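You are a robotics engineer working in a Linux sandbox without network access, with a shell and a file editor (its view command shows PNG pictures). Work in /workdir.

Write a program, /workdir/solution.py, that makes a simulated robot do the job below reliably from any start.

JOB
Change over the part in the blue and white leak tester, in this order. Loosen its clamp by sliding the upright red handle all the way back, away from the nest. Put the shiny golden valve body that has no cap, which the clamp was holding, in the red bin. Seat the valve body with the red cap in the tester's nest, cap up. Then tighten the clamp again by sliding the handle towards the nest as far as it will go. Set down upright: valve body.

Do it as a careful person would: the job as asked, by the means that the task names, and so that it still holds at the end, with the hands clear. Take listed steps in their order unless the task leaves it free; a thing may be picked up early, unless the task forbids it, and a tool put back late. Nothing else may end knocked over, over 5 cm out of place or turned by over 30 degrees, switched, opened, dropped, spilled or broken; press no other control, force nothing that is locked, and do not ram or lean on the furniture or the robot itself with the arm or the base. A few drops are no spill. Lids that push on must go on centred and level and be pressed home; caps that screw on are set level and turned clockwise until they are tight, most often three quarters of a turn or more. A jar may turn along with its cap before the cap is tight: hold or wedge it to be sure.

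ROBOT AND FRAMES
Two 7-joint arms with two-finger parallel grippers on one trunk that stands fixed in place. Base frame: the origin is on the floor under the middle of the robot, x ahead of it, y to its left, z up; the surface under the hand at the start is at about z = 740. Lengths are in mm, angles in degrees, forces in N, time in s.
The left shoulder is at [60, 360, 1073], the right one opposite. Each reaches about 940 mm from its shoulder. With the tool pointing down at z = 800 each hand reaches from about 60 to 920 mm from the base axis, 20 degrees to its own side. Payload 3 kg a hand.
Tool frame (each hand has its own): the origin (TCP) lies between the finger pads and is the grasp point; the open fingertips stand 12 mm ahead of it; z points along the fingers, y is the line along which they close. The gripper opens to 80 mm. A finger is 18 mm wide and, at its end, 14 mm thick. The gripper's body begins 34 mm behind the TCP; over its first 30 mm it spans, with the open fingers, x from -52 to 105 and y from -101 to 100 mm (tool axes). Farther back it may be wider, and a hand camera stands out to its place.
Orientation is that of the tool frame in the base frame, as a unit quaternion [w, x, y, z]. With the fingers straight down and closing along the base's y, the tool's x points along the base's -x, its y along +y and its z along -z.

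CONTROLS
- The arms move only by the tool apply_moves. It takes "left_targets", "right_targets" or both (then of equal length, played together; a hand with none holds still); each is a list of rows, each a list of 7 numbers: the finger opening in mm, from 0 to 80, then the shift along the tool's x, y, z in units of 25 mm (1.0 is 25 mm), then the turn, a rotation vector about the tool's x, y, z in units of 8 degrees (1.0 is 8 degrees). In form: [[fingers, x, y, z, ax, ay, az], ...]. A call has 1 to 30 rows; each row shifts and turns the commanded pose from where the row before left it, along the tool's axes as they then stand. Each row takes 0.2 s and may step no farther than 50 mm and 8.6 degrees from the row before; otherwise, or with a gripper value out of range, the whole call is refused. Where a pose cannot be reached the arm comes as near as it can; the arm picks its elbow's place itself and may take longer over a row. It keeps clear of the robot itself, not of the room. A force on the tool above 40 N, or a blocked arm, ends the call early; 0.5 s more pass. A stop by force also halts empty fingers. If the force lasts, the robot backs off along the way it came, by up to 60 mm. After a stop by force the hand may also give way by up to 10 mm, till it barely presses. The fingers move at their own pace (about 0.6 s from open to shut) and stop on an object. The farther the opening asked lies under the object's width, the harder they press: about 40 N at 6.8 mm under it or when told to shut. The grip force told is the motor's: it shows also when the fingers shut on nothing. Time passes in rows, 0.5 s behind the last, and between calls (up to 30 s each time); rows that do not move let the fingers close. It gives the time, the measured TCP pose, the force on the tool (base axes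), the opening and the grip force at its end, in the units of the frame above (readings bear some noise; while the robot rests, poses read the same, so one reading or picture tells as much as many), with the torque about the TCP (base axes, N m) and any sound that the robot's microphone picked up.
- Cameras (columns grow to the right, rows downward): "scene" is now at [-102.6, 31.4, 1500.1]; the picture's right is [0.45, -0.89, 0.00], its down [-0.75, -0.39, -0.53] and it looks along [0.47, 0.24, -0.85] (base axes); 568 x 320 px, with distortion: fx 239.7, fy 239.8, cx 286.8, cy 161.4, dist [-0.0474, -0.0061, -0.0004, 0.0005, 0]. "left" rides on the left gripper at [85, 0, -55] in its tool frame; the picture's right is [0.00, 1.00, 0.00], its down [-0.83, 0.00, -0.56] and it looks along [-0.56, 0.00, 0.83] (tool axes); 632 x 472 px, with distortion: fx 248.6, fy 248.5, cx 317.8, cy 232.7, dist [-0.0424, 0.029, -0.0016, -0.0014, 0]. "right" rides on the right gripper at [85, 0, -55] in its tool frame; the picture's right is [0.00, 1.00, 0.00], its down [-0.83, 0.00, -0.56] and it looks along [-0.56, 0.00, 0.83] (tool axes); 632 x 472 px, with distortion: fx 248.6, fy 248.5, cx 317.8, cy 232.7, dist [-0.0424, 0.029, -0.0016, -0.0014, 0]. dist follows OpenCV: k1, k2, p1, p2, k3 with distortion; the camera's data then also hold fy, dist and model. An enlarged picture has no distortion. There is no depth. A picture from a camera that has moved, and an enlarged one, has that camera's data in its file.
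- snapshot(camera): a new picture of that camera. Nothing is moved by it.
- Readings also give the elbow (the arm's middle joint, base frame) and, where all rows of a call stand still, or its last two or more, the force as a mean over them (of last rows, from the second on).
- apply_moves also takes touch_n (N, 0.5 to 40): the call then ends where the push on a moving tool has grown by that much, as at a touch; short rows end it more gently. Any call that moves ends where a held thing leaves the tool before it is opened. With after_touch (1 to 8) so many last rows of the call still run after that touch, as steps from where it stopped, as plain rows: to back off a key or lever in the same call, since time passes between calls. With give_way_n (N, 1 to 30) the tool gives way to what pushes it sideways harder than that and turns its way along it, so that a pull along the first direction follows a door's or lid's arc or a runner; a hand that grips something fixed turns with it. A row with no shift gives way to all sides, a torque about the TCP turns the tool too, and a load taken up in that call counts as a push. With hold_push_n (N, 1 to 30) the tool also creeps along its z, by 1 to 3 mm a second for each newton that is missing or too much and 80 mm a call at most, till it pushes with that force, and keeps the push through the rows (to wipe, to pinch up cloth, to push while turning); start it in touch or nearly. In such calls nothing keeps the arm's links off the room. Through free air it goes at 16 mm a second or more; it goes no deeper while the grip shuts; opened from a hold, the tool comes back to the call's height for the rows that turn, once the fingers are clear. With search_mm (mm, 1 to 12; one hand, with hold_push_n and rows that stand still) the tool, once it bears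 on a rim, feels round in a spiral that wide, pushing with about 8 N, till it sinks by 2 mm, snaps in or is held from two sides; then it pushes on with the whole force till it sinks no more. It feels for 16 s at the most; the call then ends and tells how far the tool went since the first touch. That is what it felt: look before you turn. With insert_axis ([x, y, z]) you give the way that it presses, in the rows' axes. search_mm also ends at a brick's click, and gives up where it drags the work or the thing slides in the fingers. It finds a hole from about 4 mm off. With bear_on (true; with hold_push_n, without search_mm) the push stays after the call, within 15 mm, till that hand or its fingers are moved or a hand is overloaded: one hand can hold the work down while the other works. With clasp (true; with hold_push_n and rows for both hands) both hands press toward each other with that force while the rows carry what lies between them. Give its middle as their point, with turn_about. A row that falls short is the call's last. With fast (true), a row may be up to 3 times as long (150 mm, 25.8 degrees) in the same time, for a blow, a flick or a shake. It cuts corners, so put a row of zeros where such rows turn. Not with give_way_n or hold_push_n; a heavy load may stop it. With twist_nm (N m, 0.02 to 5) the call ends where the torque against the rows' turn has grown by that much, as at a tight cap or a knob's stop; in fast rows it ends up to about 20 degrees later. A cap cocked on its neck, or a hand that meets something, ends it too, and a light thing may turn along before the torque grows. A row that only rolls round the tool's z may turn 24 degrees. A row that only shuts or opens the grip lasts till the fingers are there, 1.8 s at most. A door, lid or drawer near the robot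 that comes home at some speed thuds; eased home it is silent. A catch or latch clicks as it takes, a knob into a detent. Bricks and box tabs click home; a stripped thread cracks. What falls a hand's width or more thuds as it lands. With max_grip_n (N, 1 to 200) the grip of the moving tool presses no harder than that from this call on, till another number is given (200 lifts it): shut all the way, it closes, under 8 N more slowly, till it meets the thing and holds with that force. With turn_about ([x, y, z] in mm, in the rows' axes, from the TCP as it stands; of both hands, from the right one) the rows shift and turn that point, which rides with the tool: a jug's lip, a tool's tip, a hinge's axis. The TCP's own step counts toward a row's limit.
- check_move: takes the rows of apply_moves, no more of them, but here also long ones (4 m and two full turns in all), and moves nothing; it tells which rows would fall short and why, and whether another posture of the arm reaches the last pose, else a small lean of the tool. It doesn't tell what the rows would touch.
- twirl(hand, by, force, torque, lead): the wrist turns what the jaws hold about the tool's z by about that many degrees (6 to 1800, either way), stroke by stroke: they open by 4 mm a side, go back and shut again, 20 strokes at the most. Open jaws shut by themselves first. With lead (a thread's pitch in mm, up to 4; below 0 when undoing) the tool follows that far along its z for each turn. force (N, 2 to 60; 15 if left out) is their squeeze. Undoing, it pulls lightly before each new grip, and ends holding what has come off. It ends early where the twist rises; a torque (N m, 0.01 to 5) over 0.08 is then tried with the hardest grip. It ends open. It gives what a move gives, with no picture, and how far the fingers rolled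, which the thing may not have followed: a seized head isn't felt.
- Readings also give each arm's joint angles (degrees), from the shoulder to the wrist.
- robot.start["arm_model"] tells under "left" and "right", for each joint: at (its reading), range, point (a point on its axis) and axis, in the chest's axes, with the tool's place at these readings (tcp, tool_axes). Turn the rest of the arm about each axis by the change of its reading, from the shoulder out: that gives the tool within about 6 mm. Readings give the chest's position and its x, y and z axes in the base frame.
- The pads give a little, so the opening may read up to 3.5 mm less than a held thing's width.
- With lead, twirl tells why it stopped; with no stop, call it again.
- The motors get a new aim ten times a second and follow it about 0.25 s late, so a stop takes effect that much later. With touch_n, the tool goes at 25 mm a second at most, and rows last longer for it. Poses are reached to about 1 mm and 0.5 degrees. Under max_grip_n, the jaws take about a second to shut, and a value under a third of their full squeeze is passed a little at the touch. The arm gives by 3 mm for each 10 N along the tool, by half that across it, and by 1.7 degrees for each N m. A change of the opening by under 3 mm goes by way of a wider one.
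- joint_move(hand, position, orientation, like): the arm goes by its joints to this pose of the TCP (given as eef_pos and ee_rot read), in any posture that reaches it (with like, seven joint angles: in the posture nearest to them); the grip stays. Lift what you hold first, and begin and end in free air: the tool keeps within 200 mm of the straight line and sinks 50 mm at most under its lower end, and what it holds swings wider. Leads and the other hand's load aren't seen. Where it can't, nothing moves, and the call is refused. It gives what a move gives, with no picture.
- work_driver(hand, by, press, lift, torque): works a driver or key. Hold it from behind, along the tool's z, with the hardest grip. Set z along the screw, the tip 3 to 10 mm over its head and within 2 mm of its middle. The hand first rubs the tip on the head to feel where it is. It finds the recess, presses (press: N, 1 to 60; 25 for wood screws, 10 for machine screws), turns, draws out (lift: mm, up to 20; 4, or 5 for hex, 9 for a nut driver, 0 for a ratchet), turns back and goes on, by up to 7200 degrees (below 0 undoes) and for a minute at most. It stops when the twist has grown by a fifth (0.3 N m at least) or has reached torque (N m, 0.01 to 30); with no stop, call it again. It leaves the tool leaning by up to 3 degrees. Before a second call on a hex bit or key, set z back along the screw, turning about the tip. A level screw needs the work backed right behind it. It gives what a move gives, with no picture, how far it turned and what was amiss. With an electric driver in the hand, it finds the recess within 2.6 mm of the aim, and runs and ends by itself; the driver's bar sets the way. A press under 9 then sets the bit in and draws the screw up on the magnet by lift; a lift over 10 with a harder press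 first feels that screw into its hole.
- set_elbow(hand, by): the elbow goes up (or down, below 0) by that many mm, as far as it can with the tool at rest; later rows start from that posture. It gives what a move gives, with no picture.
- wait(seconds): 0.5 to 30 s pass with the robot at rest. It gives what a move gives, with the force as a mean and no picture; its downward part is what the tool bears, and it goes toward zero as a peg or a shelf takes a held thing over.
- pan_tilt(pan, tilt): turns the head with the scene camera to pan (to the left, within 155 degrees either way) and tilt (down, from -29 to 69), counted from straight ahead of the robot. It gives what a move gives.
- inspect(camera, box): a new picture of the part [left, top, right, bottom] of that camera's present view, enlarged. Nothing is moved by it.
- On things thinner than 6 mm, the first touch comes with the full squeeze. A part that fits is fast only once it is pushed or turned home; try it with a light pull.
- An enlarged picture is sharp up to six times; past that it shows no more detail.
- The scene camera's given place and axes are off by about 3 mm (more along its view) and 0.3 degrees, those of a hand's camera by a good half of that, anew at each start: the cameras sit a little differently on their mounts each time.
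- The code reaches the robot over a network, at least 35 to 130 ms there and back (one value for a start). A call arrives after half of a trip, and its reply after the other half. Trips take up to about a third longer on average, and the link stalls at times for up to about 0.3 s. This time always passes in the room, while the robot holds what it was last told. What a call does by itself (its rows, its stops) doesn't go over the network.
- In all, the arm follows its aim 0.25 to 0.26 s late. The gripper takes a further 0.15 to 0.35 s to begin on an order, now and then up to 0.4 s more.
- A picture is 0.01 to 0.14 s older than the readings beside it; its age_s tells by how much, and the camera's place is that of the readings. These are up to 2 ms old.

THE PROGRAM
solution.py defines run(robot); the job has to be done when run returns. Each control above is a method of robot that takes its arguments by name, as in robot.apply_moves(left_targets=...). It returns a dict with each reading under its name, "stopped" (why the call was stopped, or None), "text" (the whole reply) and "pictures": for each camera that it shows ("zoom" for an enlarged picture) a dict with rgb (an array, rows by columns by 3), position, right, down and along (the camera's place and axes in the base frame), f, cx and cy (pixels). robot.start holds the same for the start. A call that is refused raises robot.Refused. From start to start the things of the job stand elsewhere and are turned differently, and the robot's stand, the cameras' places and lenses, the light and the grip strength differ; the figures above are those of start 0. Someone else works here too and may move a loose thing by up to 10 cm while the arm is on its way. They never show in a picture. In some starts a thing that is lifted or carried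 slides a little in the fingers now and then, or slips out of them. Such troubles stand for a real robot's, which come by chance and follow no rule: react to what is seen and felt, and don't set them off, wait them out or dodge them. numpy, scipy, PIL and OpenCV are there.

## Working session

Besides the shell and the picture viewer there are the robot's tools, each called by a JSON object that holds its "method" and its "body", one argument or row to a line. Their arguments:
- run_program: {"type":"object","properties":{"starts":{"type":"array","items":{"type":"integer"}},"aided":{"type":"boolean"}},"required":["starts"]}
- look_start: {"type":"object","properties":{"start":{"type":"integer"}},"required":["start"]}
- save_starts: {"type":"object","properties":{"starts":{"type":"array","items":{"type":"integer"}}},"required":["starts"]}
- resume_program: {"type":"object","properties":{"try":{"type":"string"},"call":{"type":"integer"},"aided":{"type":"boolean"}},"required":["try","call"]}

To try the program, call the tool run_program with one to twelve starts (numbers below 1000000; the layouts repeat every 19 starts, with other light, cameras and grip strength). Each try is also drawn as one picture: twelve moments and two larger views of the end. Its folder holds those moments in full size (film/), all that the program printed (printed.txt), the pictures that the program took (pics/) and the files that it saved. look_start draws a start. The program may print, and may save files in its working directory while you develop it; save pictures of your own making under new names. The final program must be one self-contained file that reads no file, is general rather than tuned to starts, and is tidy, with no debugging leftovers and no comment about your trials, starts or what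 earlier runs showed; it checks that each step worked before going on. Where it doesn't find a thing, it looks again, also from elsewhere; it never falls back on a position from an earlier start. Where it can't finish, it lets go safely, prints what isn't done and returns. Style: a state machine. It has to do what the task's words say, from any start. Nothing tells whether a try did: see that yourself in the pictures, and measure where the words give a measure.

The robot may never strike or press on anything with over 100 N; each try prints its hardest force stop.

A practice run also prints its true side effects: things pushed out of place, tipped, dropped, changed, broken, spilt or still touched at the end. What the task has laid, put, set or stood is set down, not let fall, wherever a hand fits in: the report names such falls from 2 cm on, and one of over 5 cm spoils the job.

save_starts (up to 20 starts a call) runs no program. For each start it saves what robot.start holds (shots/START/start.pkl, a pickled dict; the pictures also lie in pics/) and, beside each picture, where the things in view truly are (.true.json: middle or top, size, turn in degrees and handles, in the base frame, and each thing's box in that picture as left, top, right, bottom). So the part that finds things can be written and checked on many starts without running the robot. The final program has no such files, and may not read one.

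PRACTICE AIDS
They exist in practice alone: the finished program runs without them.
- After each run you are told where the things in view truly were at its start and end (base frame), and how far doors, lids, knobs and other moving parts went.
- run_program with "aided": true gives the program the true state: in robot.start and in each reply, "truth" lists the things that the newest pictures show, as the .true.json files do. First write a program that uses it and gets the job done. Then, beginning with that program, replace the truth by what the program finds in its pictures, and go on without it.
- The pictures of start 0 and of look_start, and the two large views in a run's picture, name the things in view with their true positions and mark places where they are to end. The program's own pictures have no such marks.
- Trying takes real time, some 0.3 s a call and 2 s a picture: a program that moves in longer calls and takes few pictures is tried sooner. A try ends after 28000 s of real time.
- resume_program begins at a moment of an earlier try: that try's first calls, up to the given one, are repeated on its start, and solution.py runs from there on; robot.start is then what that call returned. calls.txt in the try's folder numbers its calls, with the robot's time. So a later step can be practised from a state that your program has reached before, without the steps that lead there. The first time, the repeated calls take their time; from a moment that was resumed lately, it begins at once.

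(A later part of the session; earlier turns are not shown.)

```bash
cd /workdir && cat src/a_vision.py src/b_find.py
```

```text
"""Changes over the valve body in the leak tester.

The hand camera finds things by fitting the outlines of simple models to colour edges. A state
machine does the job step by step and looks at the result of each step before it goes on.
"""
from collections import Counter, namedtuple
from enum import Enum, auto

import cv2
import numpy as np
from scipy.spatial.transform import Rotation

BENCH = 740.0
UP = np.array([0.0, 0.0, 1.0])
DOWN = np.diag([-1.0, 1.0, -1.0])  # fingers down, closing along y, camera nearest the robot


# ---------------------------------------------------------------- geometry

def rot(axis, degrees):
    return Rotation.from_euler(axis, degrees, degrees=True).as_matrix()


def angle(a, b):
    return np.degrees(np.arccos(np.clip(a @ b / np.linalg.norm(a) / np.linalg.norm(b), -1, 1)))


def heading(v):
    return np.degrees(np.arctan2(v[1], v[0]))


def ramp(x, low, high):
    return np.clip((x - low) / (high - low), 0, 1)


class Pose:
    """A place p and axes R (columns) in the base frame."""

    def __init__(self, p, R):
        self.p, self.R = np.array(p, float), R

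    def __call__(self, points):
        return np.asarray(points, float) @ self.R.T + self.p

    def __mul__(self, other):
        return Pose(self(other.p), self.R @ other.R)

    def inverse(self):
        return Pose(-self.R.T @ self.p, self.R.T)

    def shifted(self, by):
        return Pose(self.p + by, self.R)

    def at_height(self, z):
        return Pose([self.p[0], self.p[1], z], self.R)

    def at_least(self, z):
        return self.at_height(max(z, self.p[2]))

    def backed_off(self, by):
        return self.shifted(-by * self.R[:, 2])

    def levelled(self):
        return Pose(self.p, rot("z", heading(self.R[:, 0])))

    def distance(self, other):
        return np.linalg.norm(self.p - other.p)

    def near(self, other, millimetres, degrees):
        turn = np.degrees(Rotation.from_matrix(self.R.T @ other.R).magnitude())
        return self.distance(other) < millimetres and turn < degrees

    @property
    def tilt(self):
        return angle(self.R[:, 2], UP)


# ---------------------------------------------------------------- shapes
# A shape is a list of convex parts. A part without a colour only hides others.

Part = namedtuple("Part", "points colour")


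def lathe(axis, centre, profile, sides=28):
    """Points of a round body; the profile lists (position along the axis, radius)."""
    turn = np.linspace(0, 2 * np.pi, sides, endpoint=False)
    rings = [np.c_[np.full(sides, along), r * np.cos(turn), r * np.sin(turn)] for along, r in profile]
    order = {"x": [0, 1, 2], "y": [1, 0, 2], "z": [1, 2, 0]}[axis]
    return np.vstack(rings)[:, order] + centre


def points_of(shape):
    return np.vstack([part.points for part in shape])


def box(xs, ys, zs):
    return np.array([[x, y, z] for x in xs for y in ys for z in zs], float)


# Valve frame: origin in the middle of the bore, x from the hexagon to the flange, z up the stem.
VALVE_RADIUS, VALVE_LENGTH, STEM_X = 20.8, 54.0, 6.0
VALVE_BODY = [
    Part(np.vstack([lathe("x", 0, [(-25.5, 21.5), (-14.5, 21.5)], 6), lathe("x", 0, [(-27, 17.3)])]), "gold"),
    Part(lathe("x", 0, [(-14, 17.3), (-11, 19.3), (-7, 20.3), (-3, 20.8), (26, 20.8), (27, 20)]), "gold"),
]
BARE_VALVE = VALVE_BODY + [Part(lathe("z", [STEM_X, 0, 0], [(18, 9), (32.7, 9), (33.5, 8.2)]), "gold")]
CAPPED_VALVE = VALVE_BODY + [Part(lathe("z", [STEM_X, 0, 0], [(24, 12.5), (36.5, 11.5), (37, 11)]), "red")]

# Bin frame: origin in the middle of its foot.
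BIN_HEIGHT, BIN_FLOOR = 60.0, 4.0


def rounded_square(half, z, radius=5.0):
    turn = np.radians(np.arange(0, 360, 22.5) + 11.25)
    rim = np.c_[np.cos(turn), np.sin(turn)]
    return np.c_[np.sign(rim) * (half - radius) + radius * rim, np.full(len(rim), z)]


BIN = [Part(np.vstack([rounded_square(62.5, BIN_HEIGHT), rounded_square(56, 0)]), "red")]

# Tester frame: origin in the middle of the nest's floor, x towards the cabinet, y the way the clamp shuts.
NEST_HEIGHT = 28.0
HANDLE_BACK, HANDLE_Z = -158.0, 78.0
SEATED = Pose([0, 0, VALVE_RADIUS], rot("z", -90))


def tester_shape(slide):
    return [
        Part(lathe("z", [0, HANDLE_BACK + slide, 0], [(55.5, 10.6), (93, 10.6), (96, 8)]), "red"),
        Part(lathe("y", [0, 0, 22.5], [(30.3, 18.8), (35.2, 18.8)]), "red"),
        Part(lathe("y", [0, slide, 22.5], [(-61.5, 18.8), (-57.3, 18.8)]), "red"),
        Part(lathe("y", [0, slide, 22.5], [(-69, 18.8), (-62.5, 18.8)]), None),
        Part(box([75], [-145, 55], [0.5, 115.5]), "white"),
        *(Part(SEATED(part.points), None) for part in CAPPED_VALVE),
    ]


def pad_shape(opening):
    """The fingers' dark pads in the tool frame."""
    y = opening / 2 + np.array([0, 9.5])
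    return [Part(box([-9.5, 8], side * y, [-4.8, 10.5]), "dark") for side in (-1, 1)]


def finger_shape(opening):
    """The pads and their levers in the tool frame, a little oversize."""
    parts = []
    for side in (-1, 1):
        y = side * (opening / 2 + np.array([-0.5, 15, 8, 20, 42]))
        parts.append(box([-10, 10], y[[0, 1]], [-10, 13]))
        parts.append(np.vstack([box([-11, 11], y[[2, 1]], [0]), box([-13, 13], y[[3, 4]], [-28, -40])]))
    return parts


# ---------------------------------------------------------------- pictures

REACHES = (10, 7, 5, 4, 3, 3)  # how far a fit looks for edges in each of its rounds, in pixels

Patch = namedtuple("Patch", "spot ray yellowness corners")


def camera_pose(picture):
    return Pose(picture["position"], np.array([picture["right"], picture["down"], picture["along"]], float).T)


class View:
    """A hand camera's picture, undistorted, with colour maps and a mask of what is in free view."""

    def __init__(self, picture, tool):
        camera = camera_pose(picture)
        self.origin, self.axes, self.tool = camera.p, camera.R.T, tool
        self.focal = np.array([picture["f"], picture.get("fy", picture["f"])], float)
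        self.centre = np.array([picture["cx"], picture["cy"]], float)
        lens = np.array([[self.focal[0], 0, self.centre[0]], [0, self.focal[1], self.centre[1]], [0, 0, 1]])
        dist = np.array(picture.get("dist", np.zeros(5)), float)
        raw = np.asarray(picture["rgb"]).astype(np.float32)
        self.rgb = cv2.undistort(raw, lens, dist)
        free = (cv2.undistort(np.ones(raw.shape[:2], np.float32), lens, dist) > 0.99).astype(np.uint8)
        housing_row = int(self.project(tool([[19, 0, -32]]))[0, 1])
        free[housing_row:] = 0
        self.free = free.astype(np.float32)

        # The gripper's white housing along the picture's lower edge gives the colour cast.
        rows, columns = free.shape
        housing = raw[rows - 16:, columns // 4:-columns // 4].reshape(-1, 3)
        unclipped = housing[housing.max(1) < 250]
        white = np.median(unclipped if len(unclipped) > 200 else housing, 0) + 1
        r, g, b = np.moveaxis(np.log(cv2.GaussianBlur(self.rgb, (0, 0), 0.6) * (white[1] / white) + 10), 2, 0)
        self.yellowness = g - b
        self.maps = {
            "gold": ramp(g - b, 0.18, 0.42) * ramp(r - g, -0.25, -0.05),
            "red": ramp(r - g, 0.4, 0.7) * (1 - ramp(g - b, 0.25, 0.5)),
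            "green": ramp(g - r, 0.3, 0.5) * ramp(g - b, 0.05, 0.15),
            "dark": 1 - ramp(g - np.log(white[1] + 10), -0.95, -0.65),
            "white": (1 - ramp(np.maximum(abs(b - r), abs(g - r)), 0.25, 0.5)) * ramp(g - np.median(g), -0.5, -0.2),
        }

    def hide(self, points):
        cv2.fillConvexPoly(self.free, cv2.convexHull(self.project(points).round().astype(np.int32)), 0)

    def depth(self, points):
        return (points - self.origin) @ self.axes[2]

    def project(self, points):
        local = (np.asarray(points, float) - self.origin) @ self.axes.T
        return local[..., :2] / np.maximum(local[..., 2:], 1.0) * self.focal + self.centre

    def ray(self, pixel):
        ray = np.append((np.asarray(pixel) - self.centre) / self.focal, 1.0) @ self.axes
        return ray / np.linalg.norm(ray)

    def at_height(self, pixel, z):
        ray = self.ray(pixel)
        return self.origin + ray * (z - self.origin[2]) / min(ray[2], -0.05)

    @staticmethod
    def sample(image, pixels):
        grid = np.asarray(pixels, np.float32).reshape(len(pixels), -1, 2)
        values = cv2.remap(image, grid[..., 0], grid[..., 1], cv2.INTER_LINEAR)
        return values.reshape(np.shape(pixels)[:-1] + image.shape[2:])

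    def patches(self, colour, z, smallest, largest):
        """Patches of a colour whose area, if they lie at height z, is within these limits (mm2)."""
        mask = (self.maps[colour] * self.free > 0.5).astype(np.uint8)
        mask = cv2.morphologyEx(mask, cv2.MORPH_CLOSE, np.ones((3, 3), np.uint8))
        count, labels, stats, centres = cv2.connectedComponentsWithStats(mask)
        found = []
        for k in range(1, count):
            ray, spot = self.ray(centres[k]), self.at_height(centres[k], z)
            area = stats[k, 4] * (self.depth(spot) / self.focal[0]) ** 2 * (ray @ self.axes[2])
            if stats[k, 4] >= 25 and smallest <= area <= largest:
                hull = cv2.convexHull(cv2.findNonZero((labels == k).astype(np.uint8)))[:, 0]
                corners = np.array([self.at_height(pixel, z) for pixel in hull])
                found.append(Patch(spot, ray, np.median(self.yellowness[labels == k]), corners))
        return found


def outline(view, parts, spacing=3.0):
    """Points on the visible outline of posed parts: (part, corner a, corner b, share of b, outward normal)."""
    hulls = []
    for part in parts:
        pixels = view.project(part.points)
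        corners = cv2.convexHull(pixels.astype(np.float32), returnPoints=False)[:, 0]
        edges = pixels[np.roll(corners, -1)] - pixels[corners]
        lengths = np.linalg.norm(edges, axis=1) + 1e-9
        normals = np.c_[edges[:, 1], -edges[:, 0]] / lengths[:, None]
        hulls.append((pixels, corners, lengths, normals, view.depth(part.points).mean()))
    found = []
    for i, (pixels, corners, lengths, normals, depth) in enumerate(hulls):
        if parts[i].colour is None or view.depth(parts[i].points).min() < 20:
            continue
        ends = np.cumsum(lengths)
        steps = np.linspace(0, ends[-1], int(np.clip(ends[-1] / spacing, 8, 150)), endpoint=False)
        edge = np.searchsorted(ends, steps, side="right")
        share = 1 - (ends[edge] - steps) / lengths[edge]
        a, b = corners[edge], np.roll(corners, -1)[edge]
        spots = pixels[a] + share[:, None] * (pixels[b] - pixels[a])
        keep = view.sample(view.free, spots) > 0.99
        for j, (others, other_corners, _, other_normals, other_depth) in enumerate(hulls):
            if j != i and (parts[j].colour in (parts[i].colour, None) or other_depth < depth):
                outside = spots @ other_normals.T - np.sum(others[other_corners] * other_normals, 1)
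                keep &= outside.max(1) > 1.0
        if keep.any():
            found.append((i, a[keep], b[keep], share[keep, None], normals[edge[keep]]))
    return found


def find_edges(view, colour, spots, normals, reach):
    """How far along each normal the colour ends, in pixels, and whether such an edge is there at all."""
    half = 5
    steps = np.arange(-2 * reach - half, 2 * reach + half + 1) / 2
    lines = spots[:, None] + steps[:, None] * normals[:, None]
    sums = np.cumsum(np.pad(view.sample(view.maps[colour], lines), ((0, 0), (1, 0))), 1)
    at = np.arange(half, len(steps) - half)
    drop = (sums[:, at] - sums[:, at - half] - sums[:, at + half + 1] + sums[:, at + 1]) / half
    best = np.argmax(drop * (1 - 0.3 * abs(steps[at]) / reach), 1)
    rows = np.arange(len(spots))
    window = (rows[:, None], at[best, None] + np.arange(-half, half + 1))
    good = (drop[rows, best] > 0.35) & (view.sample(view.free, lines)[window].min(1) > 0.99)
    # The edge lies where the picture is half way from the inner to the outer colour.
    rgb = view.sample(view.rgb, lines)[window]
    contrast = rgb[:, 0] - rgb[:, -1]
    inner = np.einsum("nkc,nc->nk", rgb - rgb[:, -1:], contrast) / (np.sum(contrast ** 2, 1)[:, None] + 1)
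    return steps[at[best]] + (np.clip(inner, 0, 1).sum(1) - half - 0.5) / 2, good


def fit(views, posed, leeway, reaches=REACHES):
    """Finds the numbers x for which the outline of posed(x) lies on the pictures' colour edges.

    leeway says how far from 0 each number may well be. Also returns the share of the outline that matches.
    """
    leeway = np.array(leeway, float)
    x, match = np.zeros(len(leeway)), 0.0
    for reach in reaches:
        variants = [posed(x)] + [posed(x + 0.1 * unit) for unit in np.eye(len(x))]
        slopes, gaps, total = [], [], 0
        for view in views:
            for i, a, b, share, normals in outline(view, variants[0]):
                ends = view.project(np.array([variant[i].points for variant in variants]))
                spots = ends[:, a] * (1 - share) + ends[:, b] * share
                gap, good = find_edges(view, variants[0][i].colour, spots[0], normals, reach)
                slopes.append(np.einsum("knc,nc->nk", spots[1:] - spots[0], normals)[good] / 0.1)
                gaps.append(gap[good])
                total += len(gap)
        if sum(map(len, gaps)) < 12:
            return x, 0.0
        slopes, gaps = np.vstack(slopes), np.concatenate(gaps)
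        step = np.zeros(len(x))
        for _ in range(5):
            weight = 0.25 / (1 + ((gaps - slopes @ step) / (0.25 * reach)) ** 2)
            step = np.linalg.solve(slopes.T @ (slopes * weight[:, None]) + np.diag(leeway ** -2),
                                   slopes.T @ (weight * gaps) - x / leeway ** 2)
        x = x + step
        match = np.sum(abs(gaps - slopes @ step) < 1.5) / total
    return x, match


def place(shape, pose):
    return [Part(pose(part.points), part.colour) for part in shape]


def fit_pose(views, shape, guess, leeway, reaches=REACHES):
    """Refines a rigid thing's pose; leeway is for the shifts (mm) and turns (degrees) along the base's axes."""
    def pose(x):
        return Pose(guess.p + x[:3], Rotation.from_rotvec(x[3:], degrees=True).as_matrix() @ guess.R)

    x, match = fit(views, lambda x: place(shape, pose(x)), leeway, reaches)
    return pose(x), match


def fit_tester(view, guess, slide):
    """Refines the tester's pose and the clamp's travel from the handle, the seals and the front panel."""
    def pose(x):
        return Pose(guess.p + x[:3], rot("z", x[3]) @ guess.R)

    x, match = fit([view], lambda x: place(tester_shape(slide + x[4]), pose(x)), [20, 20, 4, 10, 20])
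    return pose(x), slide + x[4], match


# ---------------------------------------------------------------- finding things

SHINY = 0.48  # polished brass is yellower than this, cast blanks are not
RESTING_ROLLS = (0, 37, 60, 112)  # turns about the bore at which a valve lies still


def find_tester(view):
    """The tester's pose and clamp travel, from a red handle at the right distance from a golden body."""
    nest_z = BENCH + NEST_HEIGHT
    fits = []
    for handle in view.patches("red", nest_z + HANDLE_Z, 350, 1800):
        for body in view.patches("gold", nest_z + VALVE_RADIUS, 1000, 3500):
            towards = (body.spot - handle.spot)[:2]
            slide = -HANDLE_BACK - np.linalg.norm(towards)
            if -15 < slide < 50:
                guess = Pose([*body.spot[:2], nest_z], rot("z", heading(towards) - 90))
                fits.append(fit_tester(view, guess, slide))
    pose, slide, match = max(fits, key=lambda found: found[2], default=(None, None, 0))
    return (pose, slide) if match > 0.6 else None


def find_bin(view):
    fits = []
    for patch in view.patches("red", BENCH + 0.7 * BIN_HEIGHT, 4000, 30000):
        for yaw in (0, 22, 45, 68):
            guess = Pose([*patch.spot[:2], BENCH], rot("z", yaw))
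            pose, _ = fit_pose([view], BIN, guess, [40, 40, 1, 0.1, 0.1, 30], (40, 30, 22, 16))
            pose, match = fit_pose([view], BIN, pose.at_height(BENCH), [20, 20, 0.1, 0.1, 0.1, 20])
            fits.append((pose, match * min(1.0, in_sight(view, place(BIN, pose)) / 0.65)))
    pose, match = max(fits, key=lambda found: found[1], default=(None, 0))
    return pose if match > 0.7 else None


def find_clutter(view):
    """Outlines, each at its likely height, of the coloured things that stand about: trays, bins and parts."""
    heights = {"green": BENCH + 18, "gold": BENCH + BIN_HEIGHT}
    return [patch.corners for colour, z in heights.items() for patch in view.patches(colour, z, 700, 80000)]


def in_sight(view, parts):
    """The share of the parts' outline that is neither hidden by the hand nor outside the picture."""
    corners = cv2.convexHull(view.project(points_of(parts)).astype(np.float32))[:, 0]
    closed = np.vstack([corners, corners[:1]])
    run = np.r_[0, np.cumsum(np.linalg.norm(np.diff(closed, axis=0), axis=1))]
    steps = np.linspace(0, run[-1], 100)
    spots = np.c_[np.interp(steps, run, closed[:, 0]), np.interp(steps, run, closed[:, 1])]
    return view.sample(view.free, spots).mean()


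def resemblance(view, shape, poses, size=64):
    """For poses of a valve at about one place: how well each one's colours cover those in the picture."""
    scale = size / 96 * view.depth(poses[0].p) / view.focal[0]
    corner = view.project(poses[0].p) - size / 2 / scale
    grid = corner + np.dstack(np.meshgrid(np.arange(size), np.arange(size))) / scale
    free = view.sample(view.free, grid)
    gold, red = (view.sample(view.maps[colour], grid) * free for colour in ("gold", "red"))
    scores = []
    for pose in poses:
        canvas = np.zeros((size, size), np.uint8)
        for part in sorted(place(shape, pose), key=lambda part: -view.depth(part.points).mean()):
            hull = cv2.convexHull(((view.project(part.points) - corner) * scale * 8).round().astype(np.int32))
            cv2.fillConvexPoly(canvas, hull, 1 if part.colour == "gold" else 2, shift=3)
        common = gold[canvas == 1].sum() + red[canvas == 2].sum()
        scores.append(common / (free[canvas > 0].sum() + gold[canvas != 1].sum() + 1))
    return np.array(scores)


def fit_valve(views, shape, centre):
    """The best pose of a valve that lies anyhow at this place, and a score for it."""
    lying = [rot("x", roll) for roll in {side * roll for roll in RESTING_ROLLS for side in (1, -1)}]
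    poses = [Pose(centre, rot("z", yaw) @ tilt)
             for tilt in lying + [rot("y", 90), rot("y", -90)] for yaw in range(0, 360, 20)]
    ranked = np.argsort(-sum(resemblance(view, shape, poses) for view in views))
    fits = [fit_pose(views, shape, poses[k], [10, 10, 10, 15, 15, 15]) for k in ranked[:6]]
    scores = [(match + np.mean([resemblance(view, shape, [pose]) for view in views])) / 2 for pose, match in fits]
    return fits[int(np.argmax(scores))][0], max(scores)


def shiny_patches(view, near):
    """Patches that may be a polished valve body, the nearest first."""
    patches = [patch for patch in view.patches("gold", BENCH + VALVE_RADIUS + 4, 700, 5000) if patch.yellowness > SHINY]
    return sorted(patches, key=lambda patch: np.linalg.norm((patch.spot - near)[:2]))


def cap_shows(views, pose):
    """Whether red edges run where the cap of a valve in this pose would be."""
    parts, hits = place(CAPPED_VALVE, pose), []
    for view in views:
        for i, a, b, share, normals in outline(view, parts):
            if parts[i].colour == "red":
                pixels = view.project(parts[i].points)
                gaps, good = find_edges(view, "red", pixels[a] * (1 - share) + pixels[b] * share, normals, 4)
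                hits += list(good & (abs(gaps) < 3))
    return sum(hits) >= max(6, 0.45 * len(hits))


def identify_valve(views, shape, centre):
    """The pose of what lies at this place if it is a valve of this shape and not of the other."""
    pose, score = fit_valve(views, CAPPED_VALVE, centre)
    if (score > 0.6 and cap_shows(views, pose)) != (shape is CAPPED_VALVE):
        return None
    if shape is BARE_VALVE:
        pose, score = fit_valve(views, BARE_VALVE, centre)
    return pose if score > 0.6 else None


def find_valve(first, second, shape, near):
    """The pose of the valve of this shape that two pictures from different places show."""
    for a in shiny_patches(first, near):
        for b in shiny_patches(second, near):
            along = np.linalg.lstsq(np.c_[a.ray, -b.ray], second.origin - first.origin, rcond=None)[0]
            ends = np.array([first.origin + along[0] * a.ray, second.origin + along[1] * b.ray])
            centre = ends.mean(0)
            meet = np.linalg.norm(ends[0] - ends[1]) < 12 and 0 < centre[2] - BENCH < 120
            if meet and np.linalg.norm((centre - near)[:2]) < 110:
                pose = identify_valve([first, second], shape, centre)
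                if pose is not None:
                    return pose
    return None
```

```bash
cd /workdir && cat src/c_motion.py
```

```text
# ---------------------------------------------------------------- arms

class Trouble(Exception):
    """A step did not work out."""


class Arm:
    TRAVEL_HEIGHT = BENCH + 180
    FOLDED = 300  # the least distance of the wrist from the shoulder

    def __init__(self, robot, hand):
        self.robot, self.hand = robot, hand
        self.shoulder = np.add(robot.start["arm_model"][hand]["point"][0], robot.start["chest position"])
        self.parking = Pose([400, np.sign(self.shoulder[1]) * 480, BENCH + 380], DOWN)
        self.read(robot.start)
        self.aim, self.opening = self.pose, 80.0
        self.mount = self.pose.inverse() * camera_pose(robot.start["pictures"][hand])
        self.mount_errors = []

    def read(self, reply):
        w, x, y, z = reply[self.hand + "_ee_rot"]
        self.pose = Pose(reply[self.hand + "_eef_pos"], Rotation.from_quat([x, y, z, w]).as_matrix())
        self.width = reply[self.hand + "_width"]

    def rows(self, way, step, turn):
        rows, start = [], self.aim
        for pose in way:
            spin = Rotation.from_matrix(start.R.T @ pose.R).as_rotvec(degrees=True)
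            count = int(np.ceil(max(start.distance(pose) / step, np.linalg.norm(spin) / turn, 1)))
            for k in range(count):
                axes = start.R @ Rotation.from_rotvec(spin * k / count, degrees=True).as_matrix()
                shift = axes.T @ (pose.p - start.p) / count
                rows.append([float(value) for value in (self.opening, *(shift / 25), *(spin / count / 8))])
            start = pose
        return rows

    def play(self, rows, goal, **options):
        """Runs the rows; says whether a touch ended them, and raises Trouble at any other stop."""
        for first in range(0, len(rows), 30):
            reply = self.robot.apply_moves(**{self.hand + "_targets": rows[first:first + 30]}, **options)
            self.read(reply)
            stopped = reply["stopped"]
            if stopped:
                break
        self.aim = goal if not stopped and self.pose.near(goal, 5, 3) else self.pose
        if stopped and "as much as was asked" not in stopped:
            raise Trouble(stopped)
        return bool(stopped)

    def move(self, *way, step=40.0):
        self.play(self.rows([*way, way[-1]], step, 8), way[-1])

    def arrive(self, *way, step=40.0):
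        """Moves and insists on getting there."""
        self.move(*way, step=step)
        if not self.pose.near(way[-1], 8, 5):
            raise Trouble(f"the {self.hand} hand fell short of its goal")

    def trim(self, goal):
        """Takes out what a move has left between the measured pose and the goal."""
        if not self.pose.near(goal, 1.0, 1.0):
            self.aim = self.pose
            self.move(goal, step=10)

    def feel(self, goal, force, step=4.0):
        """Goes gently towards the goal; says whether something stands in the way.

        A jolt can pass for a touch, so only a touch that comes again at the same place counts.
        """
        for attempt in range(6):
            start = self.pose
            if not self.play(self.rows([goal], step, 2), goal, touch_n=force):
                return False
            if attempt and self.pose.distance(start) < 1.0:
                break
        return True

    def grip(self, opening):
        self.opening = opening
        self.play(self.rows([self.aim], 1, 1), self.aim)

    def raised(self, pose):
        return self.unfolded(pose.at_least(self.TRAVEL_HEIGHT))

    def way_to(self, pose):
        """Up, across above the things on the bench, and down to the pose."""
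        return [self.raised(self.aim), pose.at_least(self.TRAVEL_HEIGHT), pose]

    def look(self):
        """A new picture. Where the open pads show in it tells how far the camera sits off its mount."""
        picture = self.robot.snapshot(camera=self.hand)["pictures"][self.hand]
        tool = camera_pose(picture) * self.mount.inverse()
        view = View(picture, tool)
        if self.width > 79:
            seen, match = fit_pose([view], pad_shape(80), tool, [5, 5, 5, 0.01, 0.01, 0.01], (14, 10, 7, 5, 4, 3, 3))
            if match > 0.5:
                self.mount_errors.append(tool.inverse()(seen.p))
        if self.mount_errors:
            view.origin = view.origin - tool.R @ np.median(self.mount_errors, 0)
        for points in finger_shape(self.width):
            view.hide(tool(points))
        return view

    def look_from(self, pose):
        self.opening = 80.0
        self.move(*self.way_to(self.unfolded(pose)))
        return self.look()

    def spare_reach(self, tool):
        """Roughly how much farther the arm could both stretch and fold at this tool pose."""
        flange = (tool([0, 0, -207]) - self.shoulder) @ tool.R
        stretch = np.hypot(np.hypot(flange[0], flange[1]) - 88, flange[2])
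        return min(705 - stretch, np.linalg.norm(self.outwards(tool)) - self.FOLDED)

    def outwards(self, tool):
        """The level line from the shoulder to the back of the wrist."""
        return (tool([0, 0, -260]) - self.shoulder) * [1, 1, 0]

    def unfolded(self, tool):
        """The pose, moved away from the shoulder if the arm would meet the robot's body there."""
        line = self.outwards(tool)
        return tool.shifted(line * max(self.FOLDED / np.linalg.norm(line) - 1, 0))

    def reaches(self, way):
        rows = self.rows(way, 300, 45)
        return "fall short" not in self.robot.check_move(**{self.hand + "_targets": rows[:30]})["text"]


# ---------------------------------------------------------------- grasps and room for the hand

Grasp = namedtuple("Grasp", "pose opening width cost")  # pose: the tool in the valve's frame


def grasps(shape):
    """Ways to hold a valve: by its stem from above or the side, by both ends, across its body or one end."""
    # The bare stem is short: there the fingertips go down till they touch the body.
    stem, height = (24.3, 35.5) if shape is CAPPED_VALVE else (17.7, 32.0)
    found = []
    for flip in (0, 180):
        along, across = (rot("z", flip + turn) @ SEATED.R.T @ DOWN for turn in (0, 90))
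        for lean in (0, -15, 15, -28, 28):
            middle = rot("x", lean) @ [STEM_X, 28 * np.sin(np.radians(lean)), height]
            found.append(Grasp(Pose(middle, rot("x", lean) @ along), stem + 13, stem, 1.5 * abs(lean)))
        for lean in (*range(-110, -60, 10), *range(70, 120, 10)):
            side_on = Pose([STEM_X, 0, 32], rot("x", lean) @ along).backed_off(5)
            found.append(Grasp(side_on, stem + 13, stem, 200))
        for lean in range(-160, 161, 10):
            found.append(Grasp(Pose(rot("x", lean) @ (12 * UP), rot("x", lean) @ along), 72.0, VALVE_LENGTH, 50))
        for lean in (-50, 50):
            aslant = Pose([np.sign(lean) * 6, 0, 0], rot("y", lean) @ across).backed_off(7)
            found.append(Grasp(aslant, 58.0, 2 * VALVE_RADIUS, 60))
        for roll in (-150, -90, -30, 30, 90, 150):
            for lean in (0, -20, 20):
                at_hexagon = Pose([-21, 0, 0], rot("x", roll) @ rot("y", lean) @ across).backed_off(5)
                found.append(Grasp(at_hexagon, 54.0, 37.5, 150))
        for end, width, rolls in ((-1, 37.5, (-90, -30, 30)), (1, 2 * VALVE_RADIUS, (-30, 0, 30))):
            for roll in rolls:
                end_on = Pose([end * 22, 0, 0], rot("x", roll) @ rot("y", end * 90) @ across)
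                found.append(Grasp(end_on, width + 16, width, 150))
    return found


def hand_points(opening):
    """Points on the underside of the gripper, its camera and its fingers, in the tool frame."""
    x, y = np.meshgrid(np.arange(-92, 109, 10), np.linspace(-101, 101, 21))
    points = [np.c_[x.ravel(), y.ravel(), np.interp(x.ravel(), [-92, -62, -52, 75, 105], [-100, -78, -34, -34, -55])]]
    z = np.array([-28, -21, -14, -7, 0, 12, 12])
    outside = opening / 2 + np.array([42, 35, 28, 21, 15, 14, 0])
    points += [np.c_[np.full(len(z), x), side * outside, z] for x in (-9, 0, 9) for side in (-1, 1)]
    return np.vstack(points)


class Terrain:
    """A height map of the bench and of the things on it."""

    CELL, CORNER = 4.0, np.array([0.0, -800.0])

    def __init__(self, level):
        self.level = level
        self.heights = np.full((400, 300), level, float)

    def cells(self, points):
        return np.clip(((points[..., :2] - self.CORNER) / self.CELL).round().astype(np.int32), 0, [299, 399])

    def add(self, points, hollow=False):
        """Raises the map to the points' top: under their hull, or only under its rim."""
        mask, hull = np.zeros(self.heights.shape, np.uint8), cv2.convexHull(self.cells(points))
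        cv2.polylines(mask, [hull], True, 1, 2)
        if not hollow:
            cv2.fillConvexPoly(mask, hull, 1)
        self.heights[mask > 0] = np.maximum(self.heights[mask > 0], points[:, 2].max())

    def clearance(self, points):
        cells = self.cells(points)
        return np.min(points[:, 2] - self.heights[cells[:, 1], cells[:, 0]])

    def open_spots(self):
        """The middles of the widest bare patches of bench that both hands reach."""
        room = cv2.distanceTransform((self.heights <= self.level).astype(np.uint8), cv2.DIST_L2, 5) * self.CELL
        spots = np.array([[x, y, self.level] for x in range(360, 561, 20) for y in range(-240, 241, 20)])
        cells = self.cells(spots)
        room = room[cells[:, 1], cells[:, 0]]
        chosen = []
        for k in np.argsort(np.linalg.norm(spots[:, :2] - [450, 0], axis=1) / 20 - np.minimum(room, 140)):
            if room[k] > 60 and all(np.linalg.norm(spots[k] - spot) > 70 for spot in chosen):
                chosen.append(spots[k])
        return chosen[:3]


def tester_blocks(slide):
    """Boxes round the tester's plate, nest, clamp, handle and cabinet and the machines beside it, in its frame."""
    return [
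        box([-55, 75], [-165, 75], [-12]),
        box([-31, 31], [-35, 36], [10]),
        box([-29, 29], [38, 60], [44]),
        box([-22, 22], [HANDLE_BACK, -58 + slide], [41]),
        box([-11, 11], HANDLE_BACK + slide + np.array([-11, 11]), [96]),
        box([75, 160], [-155, 65], [122]),
        box([100, 125], [-120, 30], [165]),
        box([10, 300], [-800, -230], [500]),
        box([10, 300], [200, 800], [100]),
    ]
```

```bash
cd /workdir && cat src/d_job.py
```

```text
# ---------------------------------------------------------------- the job

class State(Enum):
    SURVEY = auto()
    LOOSEN = auto()
    FIND = auto()
    PLAN = auto()
    GRASP = auto()
    CARRY = auto()
    SET_DOWN = auto()
    PUT_BACK = auto()
    TIGHTEN = auto()
    DONE = auto()


STEPS = ("loosen the clamp", "put the old valve body in the red bin",
         "seat the capped valve body in the nest", "tighten the clamp")
OVERVIEWS = ((520, 60), (410, -110), (420, 220), (590, -110), (600, 180))
CARRY_HEIGHT = BENCH + BIN_HEIGHT + 43  # of the valve's middle
PATIENCE = 20  # how often a state may run for one valve; a run that ends in trouble counts four times
CLAMP_OPEN, CLAMP_TIGHT = 1.2, 31.2  # the travel with the handle right back, and with the seals on the valve


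def yaw_of(tool):
    return heading(-tool.R[:, 0])


def lean_of(tool):
    return 180 - tool.tilt


class Changeover:
    """The state machine. FIND to PUT_BACK serve first the old valve body, then the capped one."""

    def __init__(self, robot):
        self.robot = robot
        self.left, self.right = Arm(robot, "left"), Arm(robot, "right")
        self.arm = self.right
        self.tester = self.slide = self.bin = None
        self.clutter = []
        self.shape = BARE_VALVE  # the valve being dealt with
        self.valve = None  # its pose when last seen
        self.grasp = self.target = None
        self.held = None  # its pose in the tool frame while the hand has it
        self.misses = 0  # how often it has touched down too soon
        self.done = set()

    def run(self):
        # For each state: what it does, and where to go on after trouble.
        table = {
            State.SURVEY: (self.survey, State.SURVEY),
            State.LOOSEN: (self.loosen, State.LOOSEN),
            State.FIND: (self.find, State.FIND),
            State.PLAN: (self.plan, State.FIND),
            State.GRASP: (self.take, State.FIND),
            State.CARRY: (self.carry, State.PUT_BACK),
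            State.SET_DOWN: (self.set_down, State.PUT_BACK),
            State.PUT_BACK: (self.put_back, State.FIND),
            State.TIGHTEN: (self.tighten, State.TIGHTEN),
        }
        state, effort = State.SURVEY, Counter()
        while state is not State.DONE:
            action, fallback = table[state]
            key = (state, self.shape is BARE_VALVE)
            effort[key] += 1
            if effort[key] > PATIENCE:
                self.let_go()
                break
            try:
                state = action()
            except (Trouble, self.robot.Refused) as trouble:
                print(f"{state.name}: {trouble}")
                effort[key] += 3
                state = fallback
                if state is not State.PUT_BACK:
                    self.let_go()
        missing = [step for step in STEPS if step not in self.done]
        print("Not done: " + "; ".join(missing) if missing else "The changeover is done.")

    def let_go(self):
        """Lowers what the hand still holds till it rests, opens the fingers and rises clear."""
        arm = self.arm
        try:
            if self.held is not None:
                self.valve = arm.pose * self.held
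                if self.holding():
                    arm.feel(arm.aim.shifted([0, 0, BENCH + VALVE_RADIUS - 5 - self.valve.p[2]]), 4)
        except (Trouble, self.robot.Refused) as trouble:
            print(f"While setting down: {trouble}")
        self.held = None
        try:
            if arm.opening == 0:
                arm.grip(min(arm.width + 14, 80.0))
            away = arm.aim.backed_off(30) if arm.aim.p[2] < arm.TRAVEL_HEIGHT - 30 else arm.aim
            arm.move(away, arm.raised(away), step=20)
        except (Trouble, self.robot.Refused) as trouble:
            print(f"While letting go: {trouble}")

    def use(self, arm):
        """Makes this the working arm and parks the other."""
        if arm is not self.arm:
            self.arm.arrive(*self.arm.way_to(self.arm.parking))
            self.arm = arm

    # ------------------------------------------------------------ looking

    def overviews(self):
        """Pictures of the bench from above, one place after another."""
        for x, y in OVERVIEWS:
            self.use(self.left)
            yield self.arm.look_from(Pose([x, y, BENCH + 340], rot("y", 10) @ DOWN))

    def search(self, finder, name):
        for view in self.overviews():
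            found = finder(view)
            if found is not None:
                return found
        raise Trouble(f"{name} is not in sight")

    def map_bench(self):
        self.clutter = find_clutter(next(self.overviews()))
        self.bin = self.search(find_bin, "the red bin")

    def measure_tester(self):
        """Looks closely at the tester for its pose and the clamp's travel, and returns the picture."""
        self.use(self.left)
        for place in ([-50, -45, 170], [-80, -70, 200], [-110, -20, 180]):
            view = self.arm.look_from(self.tester * Pose(place, DOWN))
            tester, slide, match = fit_tester(view, self.tester, self.slide)
            if match > 0.6:
                self.tester, self.slide = tester, slide
                return view
        raise Trouble("the tester cannot be made out from close by")

    def examine(self, place):
        """Looks at a place at a slant and from above; the valve's pose if it is there."""
        above = Pose([min(place[0] + 50, self.tester.p[0] - 40), place[1], BENCH + 190], DOWN)
        poses = (above.shifted([-130, 0, 0]), above)
        spare = {arm: min(map(arm.spare_reach, poses)) for arm in (self.left, self.right)}
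        if spare[self.arm] < -20:
            self.use(max(spare, key=spare.get))
        views = [self.arm.look_from(pose) for pose in poses]
        self.bin = find_bin(views[1]) or self.bin
        return find_valve(*views, self.shape, place)

    def pick_out_valve(self, view):
        """Examines the shiny things that an overview shows, the likeliest first."""
        near = self.valve.p if self.valve else view.origin
        spots = [patch.spot for patch in shiny_patches(view, near) if patch.spot[0] < self.tester.p[0] + 100]
        for spot in sorted(spots, key=lambda spot: identify_valve([view], self.shape, spot) is None)[:2]:
            valve = self.examine(spot)
            if valve is not None:
                return valve
        return None

    def in_bin(self, valve):
        x, y, z = self.bin.inverse()(valve.p)
        return max(abs(x), abs(y)) < 45 and z < BIN_HEIGHT - 15

    def seated(self, valve):
        x, y, z = self.tester.inverse()(valve.p) - SEATED.p
        skew = angle(valve.R[:, 0], self.tester.R[:, 1])
        return abs(x) < 6 and abs(y) < 8 and abs(z) < 3.5 and valve.tilt < 8 and min(skew, 180 - skew) < 8

    def holding(self):
        return self.arm.opening == 0 and abs(self.arm.width - self.grasp.width) < 5

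    def measure_load(self, lifted=True):
        """Updates how the valve sits in the fingers; returns the picture with the valve masked out."""
        if not self.holding():
            raise Trouble("the valve body has left the fingers")
        view = self.arm.look()
        expected = view.tool * self.held
        valve, match = fit_pose([view], self.shape, expected, [3, 3, 6, 4, 4, 8], (20, 14) + REACHES)
        # A valve that stood level keeps its tilt in the fingers until it slides; the picture tells it less well.
        if self.valve.tilt < 1 and (not lifted or valve.near(expected, 2.5, 5)):
            valve, match = fit_pose([view], self.shape, expected, [3, 3, 3, 0.1, 0.1, 4])
        if match > 0.5:
            self.held = view.tool.inverse() * valve
        view.hide(view.tool(self.held(points_of(self.shape))))
        return view

    def look_round_for_bin(self):
        """Looks for the bin from a little higher up, with the valve in the hand."""
        start = self.arm.aim
        for shift in ([-60, 0, 110], [30, 0, 110], [0, 90, 110], [-30, -90, 110]):
            self.arm.move(start.shifted(shift), step=25)
            found = find_bin(self.measure_load())
            if found is not None:
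                return found
        raise Trouble("the red bin is not in sight")

    # ------------------------------------------------------------ planning

    def terrain(self):
        terrain = Terrain(self.tester.p[2] - NEST_HEIGHT)
        for block in tester_blocks(self.slide):
            terrain.add(self.tester(block))
        terrain.add(self.bin(points_of(BIN)), hollow=True)
        for corners in self.clutter:
            if np.linalg.norm(corners[:, :2] - self.valve.p[:2], axis=1).max() > 75:
                terrain.add(corners)
        return terrain

    def targets(self, terrain):
        """Poses to set the valve down in, with costs: at its destination, else on the bench to grasp it anew."""
        yaws = [self.tester.R @ SEATED.R @ rot("z", yaw) for yaw in (0, -30, 30, -60, 60, -90, 90, -135, 135, 180)]
        if self.shape is CAPPED_VALVE:
            targets = [(0, self.tester * SEATED)]
        else:
            offsets = (0, -8, 8, -16, 16)
            targets = [(np.hypot(x, y), Pose(self.bin([x, y, BIN_FLOOR + VALVE_RADIUS]), R))
                       for x in offsets for y in offsets for R in yaws]
        for rank, spot in enumerate(terrain.open_spots()):
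            for R in yaws:
                cost = 300 + 10 * rank + 0.4 * angle(R[:, 0], yaws[0][:, 0])
                targets += [(cost + 4 * abs(roll), Pose(spot + VALVE_RADIUS * UP, R @ rot("x", roll)))
                            for roll in (0, -60, 60, -107, 107)]
            # A valve that stands on end can best be laid down once its stem points at the robot.
            for on_end in (rot("y", -90), rot("z", 180) @ rot("y", 90)):
                targets += [(900 + 10 * rank + abs(yaw), Pose(spot + VALVE_LENGTH / 2 * UP, rot("z", yaw) @ on_end))
                            for yaw in (0, -30, 30, -90, 90)]
        return sorted(targets, key=lambda target: target[0])

    @staticmethod
    def strain(arm, tool, opening, terrain):
        """How awkward a tool pose is; infinite if it is out of reach or there is no room for the hand."""
        if lean_of(tool) > 52 or abs(yaw_of(tool)) > 100 or arm.spare_reach(tool) < 0:
            return np.inf
        if terrain.clearance(tool(hand_points(opening))) < 2:
            return np.inf
        return 0.2 * abs(yaw_of(tool)) + lean_of(tool) ** 2 / 60

    def places_for(self, arm, grasp, terrain, targets):
        """The targets that suit a grasp as (cost, target), the best first."""
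        places = []
        for cost, target in targets:
            if len(places) >= 6 and cost > places[0][0] + 60:
                break
            cost += self.strain(arm, target * grasp.pose, grasp.opening, terrain)
            if cost < np.inf:
                places.append((cost, target))
        return sorted(places, key=lambda option: option[0])

    def carry_way(self, start, end, held):
        """Tool poses that take the valve up, along the front of the tester, and to above its target."""
        start, end = (tool.shifted((CARRY_HEIGHT - tool(held.p)[2]) * UP) for tool in (start, end))
        if start.distance(end) < 40:
            return [start, end]
        lane = self.tester.p[0] - 100
        return [start, *(tool.shifted([min(lane - tool.p[0], 0), 0, 0]) for tool in (start, end)), end]

    def choose_grasp(self):
        """Picks the arm, the grasp and the target; says whether there is any."""
        terrain = self.terrain()
        targets = self.targets(terrain)
        picks, options = [], []
        for arm in (self.left, self.right):
            for grasp in grasps(self.shape):
                strain = self.strain(arm, self.valve * grasp.pose, grasp.opening, terrain)
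                picks.append((grasp.cost + strain + 40 * (arm is not self.arm), arm, grasp))
        for cost, arm, grasp in sorted(picks, key=lambda pick: pick[0]):
            if cost == np.inf or len(options) >= 6 and cost > min(option[0] for option in options) + 60:
                break
            options += [(cost + more, arm, grasp, target)
                        for more, target in self.places_for(arm, grasp, terrain, targets)[:6]]
        for _, arm, grasp, target in sorted(options, key=lambda option: option[0])[:40]:
            self.use(arm)
            pick, put = self.valve * grasp.pose, target * grasp.pose
            if arm.reaches([*arm.way_to(pick), *self.carry_way(pick, put, grasp.pose.inverse()), put]):
                self.grasp, self.target = grasp, target
                return True
        return False

    # ------------------------------------------------------------ states

    def survey(self):
        self.tester, self.slide = self.search(find_tester, "the leak tester")
        self.map_bench()
        return State.LOOSEN

    def slide_handle(self, to):
        """Grips the handle and slides it towards this travel till it meets its stop."""
        self.use(self.left)
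        arm = self.arm

        def at(slide):
            return self.tester * Pose([0, HANDLE_BACK + slide, 82], rot("y", -25) @ DOWN)

        arm.opening = 50.0
        arm.arrive(*arm.way_to(at(self.slide).backed_off(75)), at(self.slide).backed_off(35))
        if arm.feel(at(self.slide), 10, 8):
            raise Trouble("something is in the way of the handle")
        arm.grip(0)
        if abs(arm.width - 22) > 4:
            raise Trouble("the fingers missed the handle")
        try:
            arm.feel(at(to), 15, 2)
        finally:
            self.slide = self.tester.inverse()(arm.pose.p)[1] - HANDLE_BACK
        arm.grip(50.0)
        arm.move(arm.aim.backed_off(75))

    def loosen(self):
        self.measure_tester()
        if self.slide > CLAMP_OPEN:
            self.slide_handle(-10)
            return State.LOOSEN
        self.done.add(STEPS[0])
        self.valve = self.tester * SEATED
        return State.FIND

    def find(self):
        """Finds the valve; this is also the check on each setting down."""
        valve = self.examine(self.valve.p) if self.valve else None
        self.valve = valve or self.search(self.pick_out_valve, "the valve body")
        if self.shape is CAPPED_VALVE:
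            if self.seated(self.valve):
                self.done.add(STEPS[2])
                return State.TIGHTEN
        elif self.in_bin(self.valve) and self.valve.tilt < 15:
            self.done.add(STEPS[1])
            return self.turn_to_capped_valve()
        return State.PLAN

    def turn_to_capped_valve(self):
        self.shape, self.valve = CAPPED_VALVE, None
        return State.FIND

    def plan(self):
        if self.valve.tilt < 8:
            self.valve = self.valve.levelled()
            if self.choose_grasp():
                return State.GRASP
        self.map_bench()
        if self.choose_grasp():
            return State.GRASP
        if self.shape is BARE_VALVE and self.in_bin(self.valve):
            print("The old valve body lies in the red bin, where the hand has no room to stand it upright.")
            return self.turn_to_capped_valve()
        raise Trouble("there is no room to grasp the valve body")

    def take(self):
        arm, grasp = self.arm, self.grasp
        gap = 62 - np.linalg.norm(grasp.pose.p)
        above = (self.valve * grasp.pose).backed_off(gap)
        arm.opening = grasp.opening
        arm.arrive(*arm.way_to(above.backed_off(40)), above)
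        valve, match = fit_pose([arm.look()], self.shape, self.valve, [6, 6, 1.5, 2, 2, 8])
        if match < 0.55 or not valve.near(self.valve, 6, 10):
            raise Trouble("the valve body is no longer where it was seen")
        self.valve = valve.levelled() if valve.tilt < 6 else valve
        tool = self.valve * grasp.pose
        arm.trim(tool.backed_off(gap))
        if arm.feel(tool, 3):
            if arm.pose.distance(tool) > 5:
                raise Trouble("the fingers met something short of the valve body")
            arm.move(arm.aim.backed_off(1))
        arm.grip(0)
        self.held = arm.pose.inverse() * self.valve
        if not self.holding():
            self.held = None
            raise Trouble("the fingers missed the valve body")
        self.measure_load(lifted=False)
        self.misses = 0
        return State.CARRY

    def tool_for_target(self):
        return self.target * self.held.inverse()

    def carry(self):
        """Brings the valve to above its target, and follows the bin if that has been moved."""
        lifted, *way = self.carry_way(self.arm.aim, self.tool_for_target(), self.held)
        self.arm.arrive(lifted, step=15)
        self.measure_load()
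        self.arm.arrive(*way, step=25)
        view = self.measure_load()
        if not self.in_bin(self.target):
            return State.SET_DOWN
        planned, self.bin = self.bin, find_bin(view) or self.look_round_for_bin()
        if self.bin.distance(planned) < 6:
            return State.SET_DOWN
        terrain, grasp = self.terrain(), self.grasp._replace(pose=self.held.inverse())
        places = self.places_for(self.arm, grasp, terrain, self.targets(terrain))
        if not places:
            raise Trouble("there is no place to set the valve body down")
        self.target = places[0][1]
        return State.CARRY

    def set_down(self):
        """Lowers the valve till it rests. If that is too soon, it has slid or caught on something."""
        arm, tool = self.arm, self.tool_for_target()
        arm.trim(tool.shifted((CARRY_HEIGHT - self.target.p[2]) * UP))
        if not arm.feel(tool.shifted(18 * UP), 6, 5):
            arm.trim(tool.shifted(18 * UP))
            arm.feel(tool.shifted(-30 * UP), 4, 3)
        if arm.pose.p[2] > tool.p[2] + 2 + self.misses:
            self.misses += 1
            if self.misses > 3:
                raise Trouble("the valve body does not come to rest in its place")
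            return State.CARRY
        self.valve, self.held = arm.pose * self.held, None
        self.let_go()
        return State.FIND

    def put_back(self):
        """After trouble on the way, takes the valve back to where it stood if the hand still has it."""
        if self.holding() and self.target is not self.valve:
            self.target, self.misses = self.valve, 0
            return State.CARRY
        self.let_go()
        return State.FIND

    def tighten(self):
        valve, match = fit_pose([self.measure_tester()], CAPPED_VALVE, self.valve, [3, 5, 1, 3, 3, 3])
        if match < 0.55 or not self.seated(valve):
            print("TIGHTEN: the valve body is no longer seated")
            self.done.discard(STEPS[2])
            return State.LOOSEN
        if self.slide < CLAMP_TIGHT:
            self.slide_handle(45)
            return State.TIGHTEN
        self.done.add(STEPS[3])
        return State.DONE


def run(robot):
    Changeover(robot).run()
```

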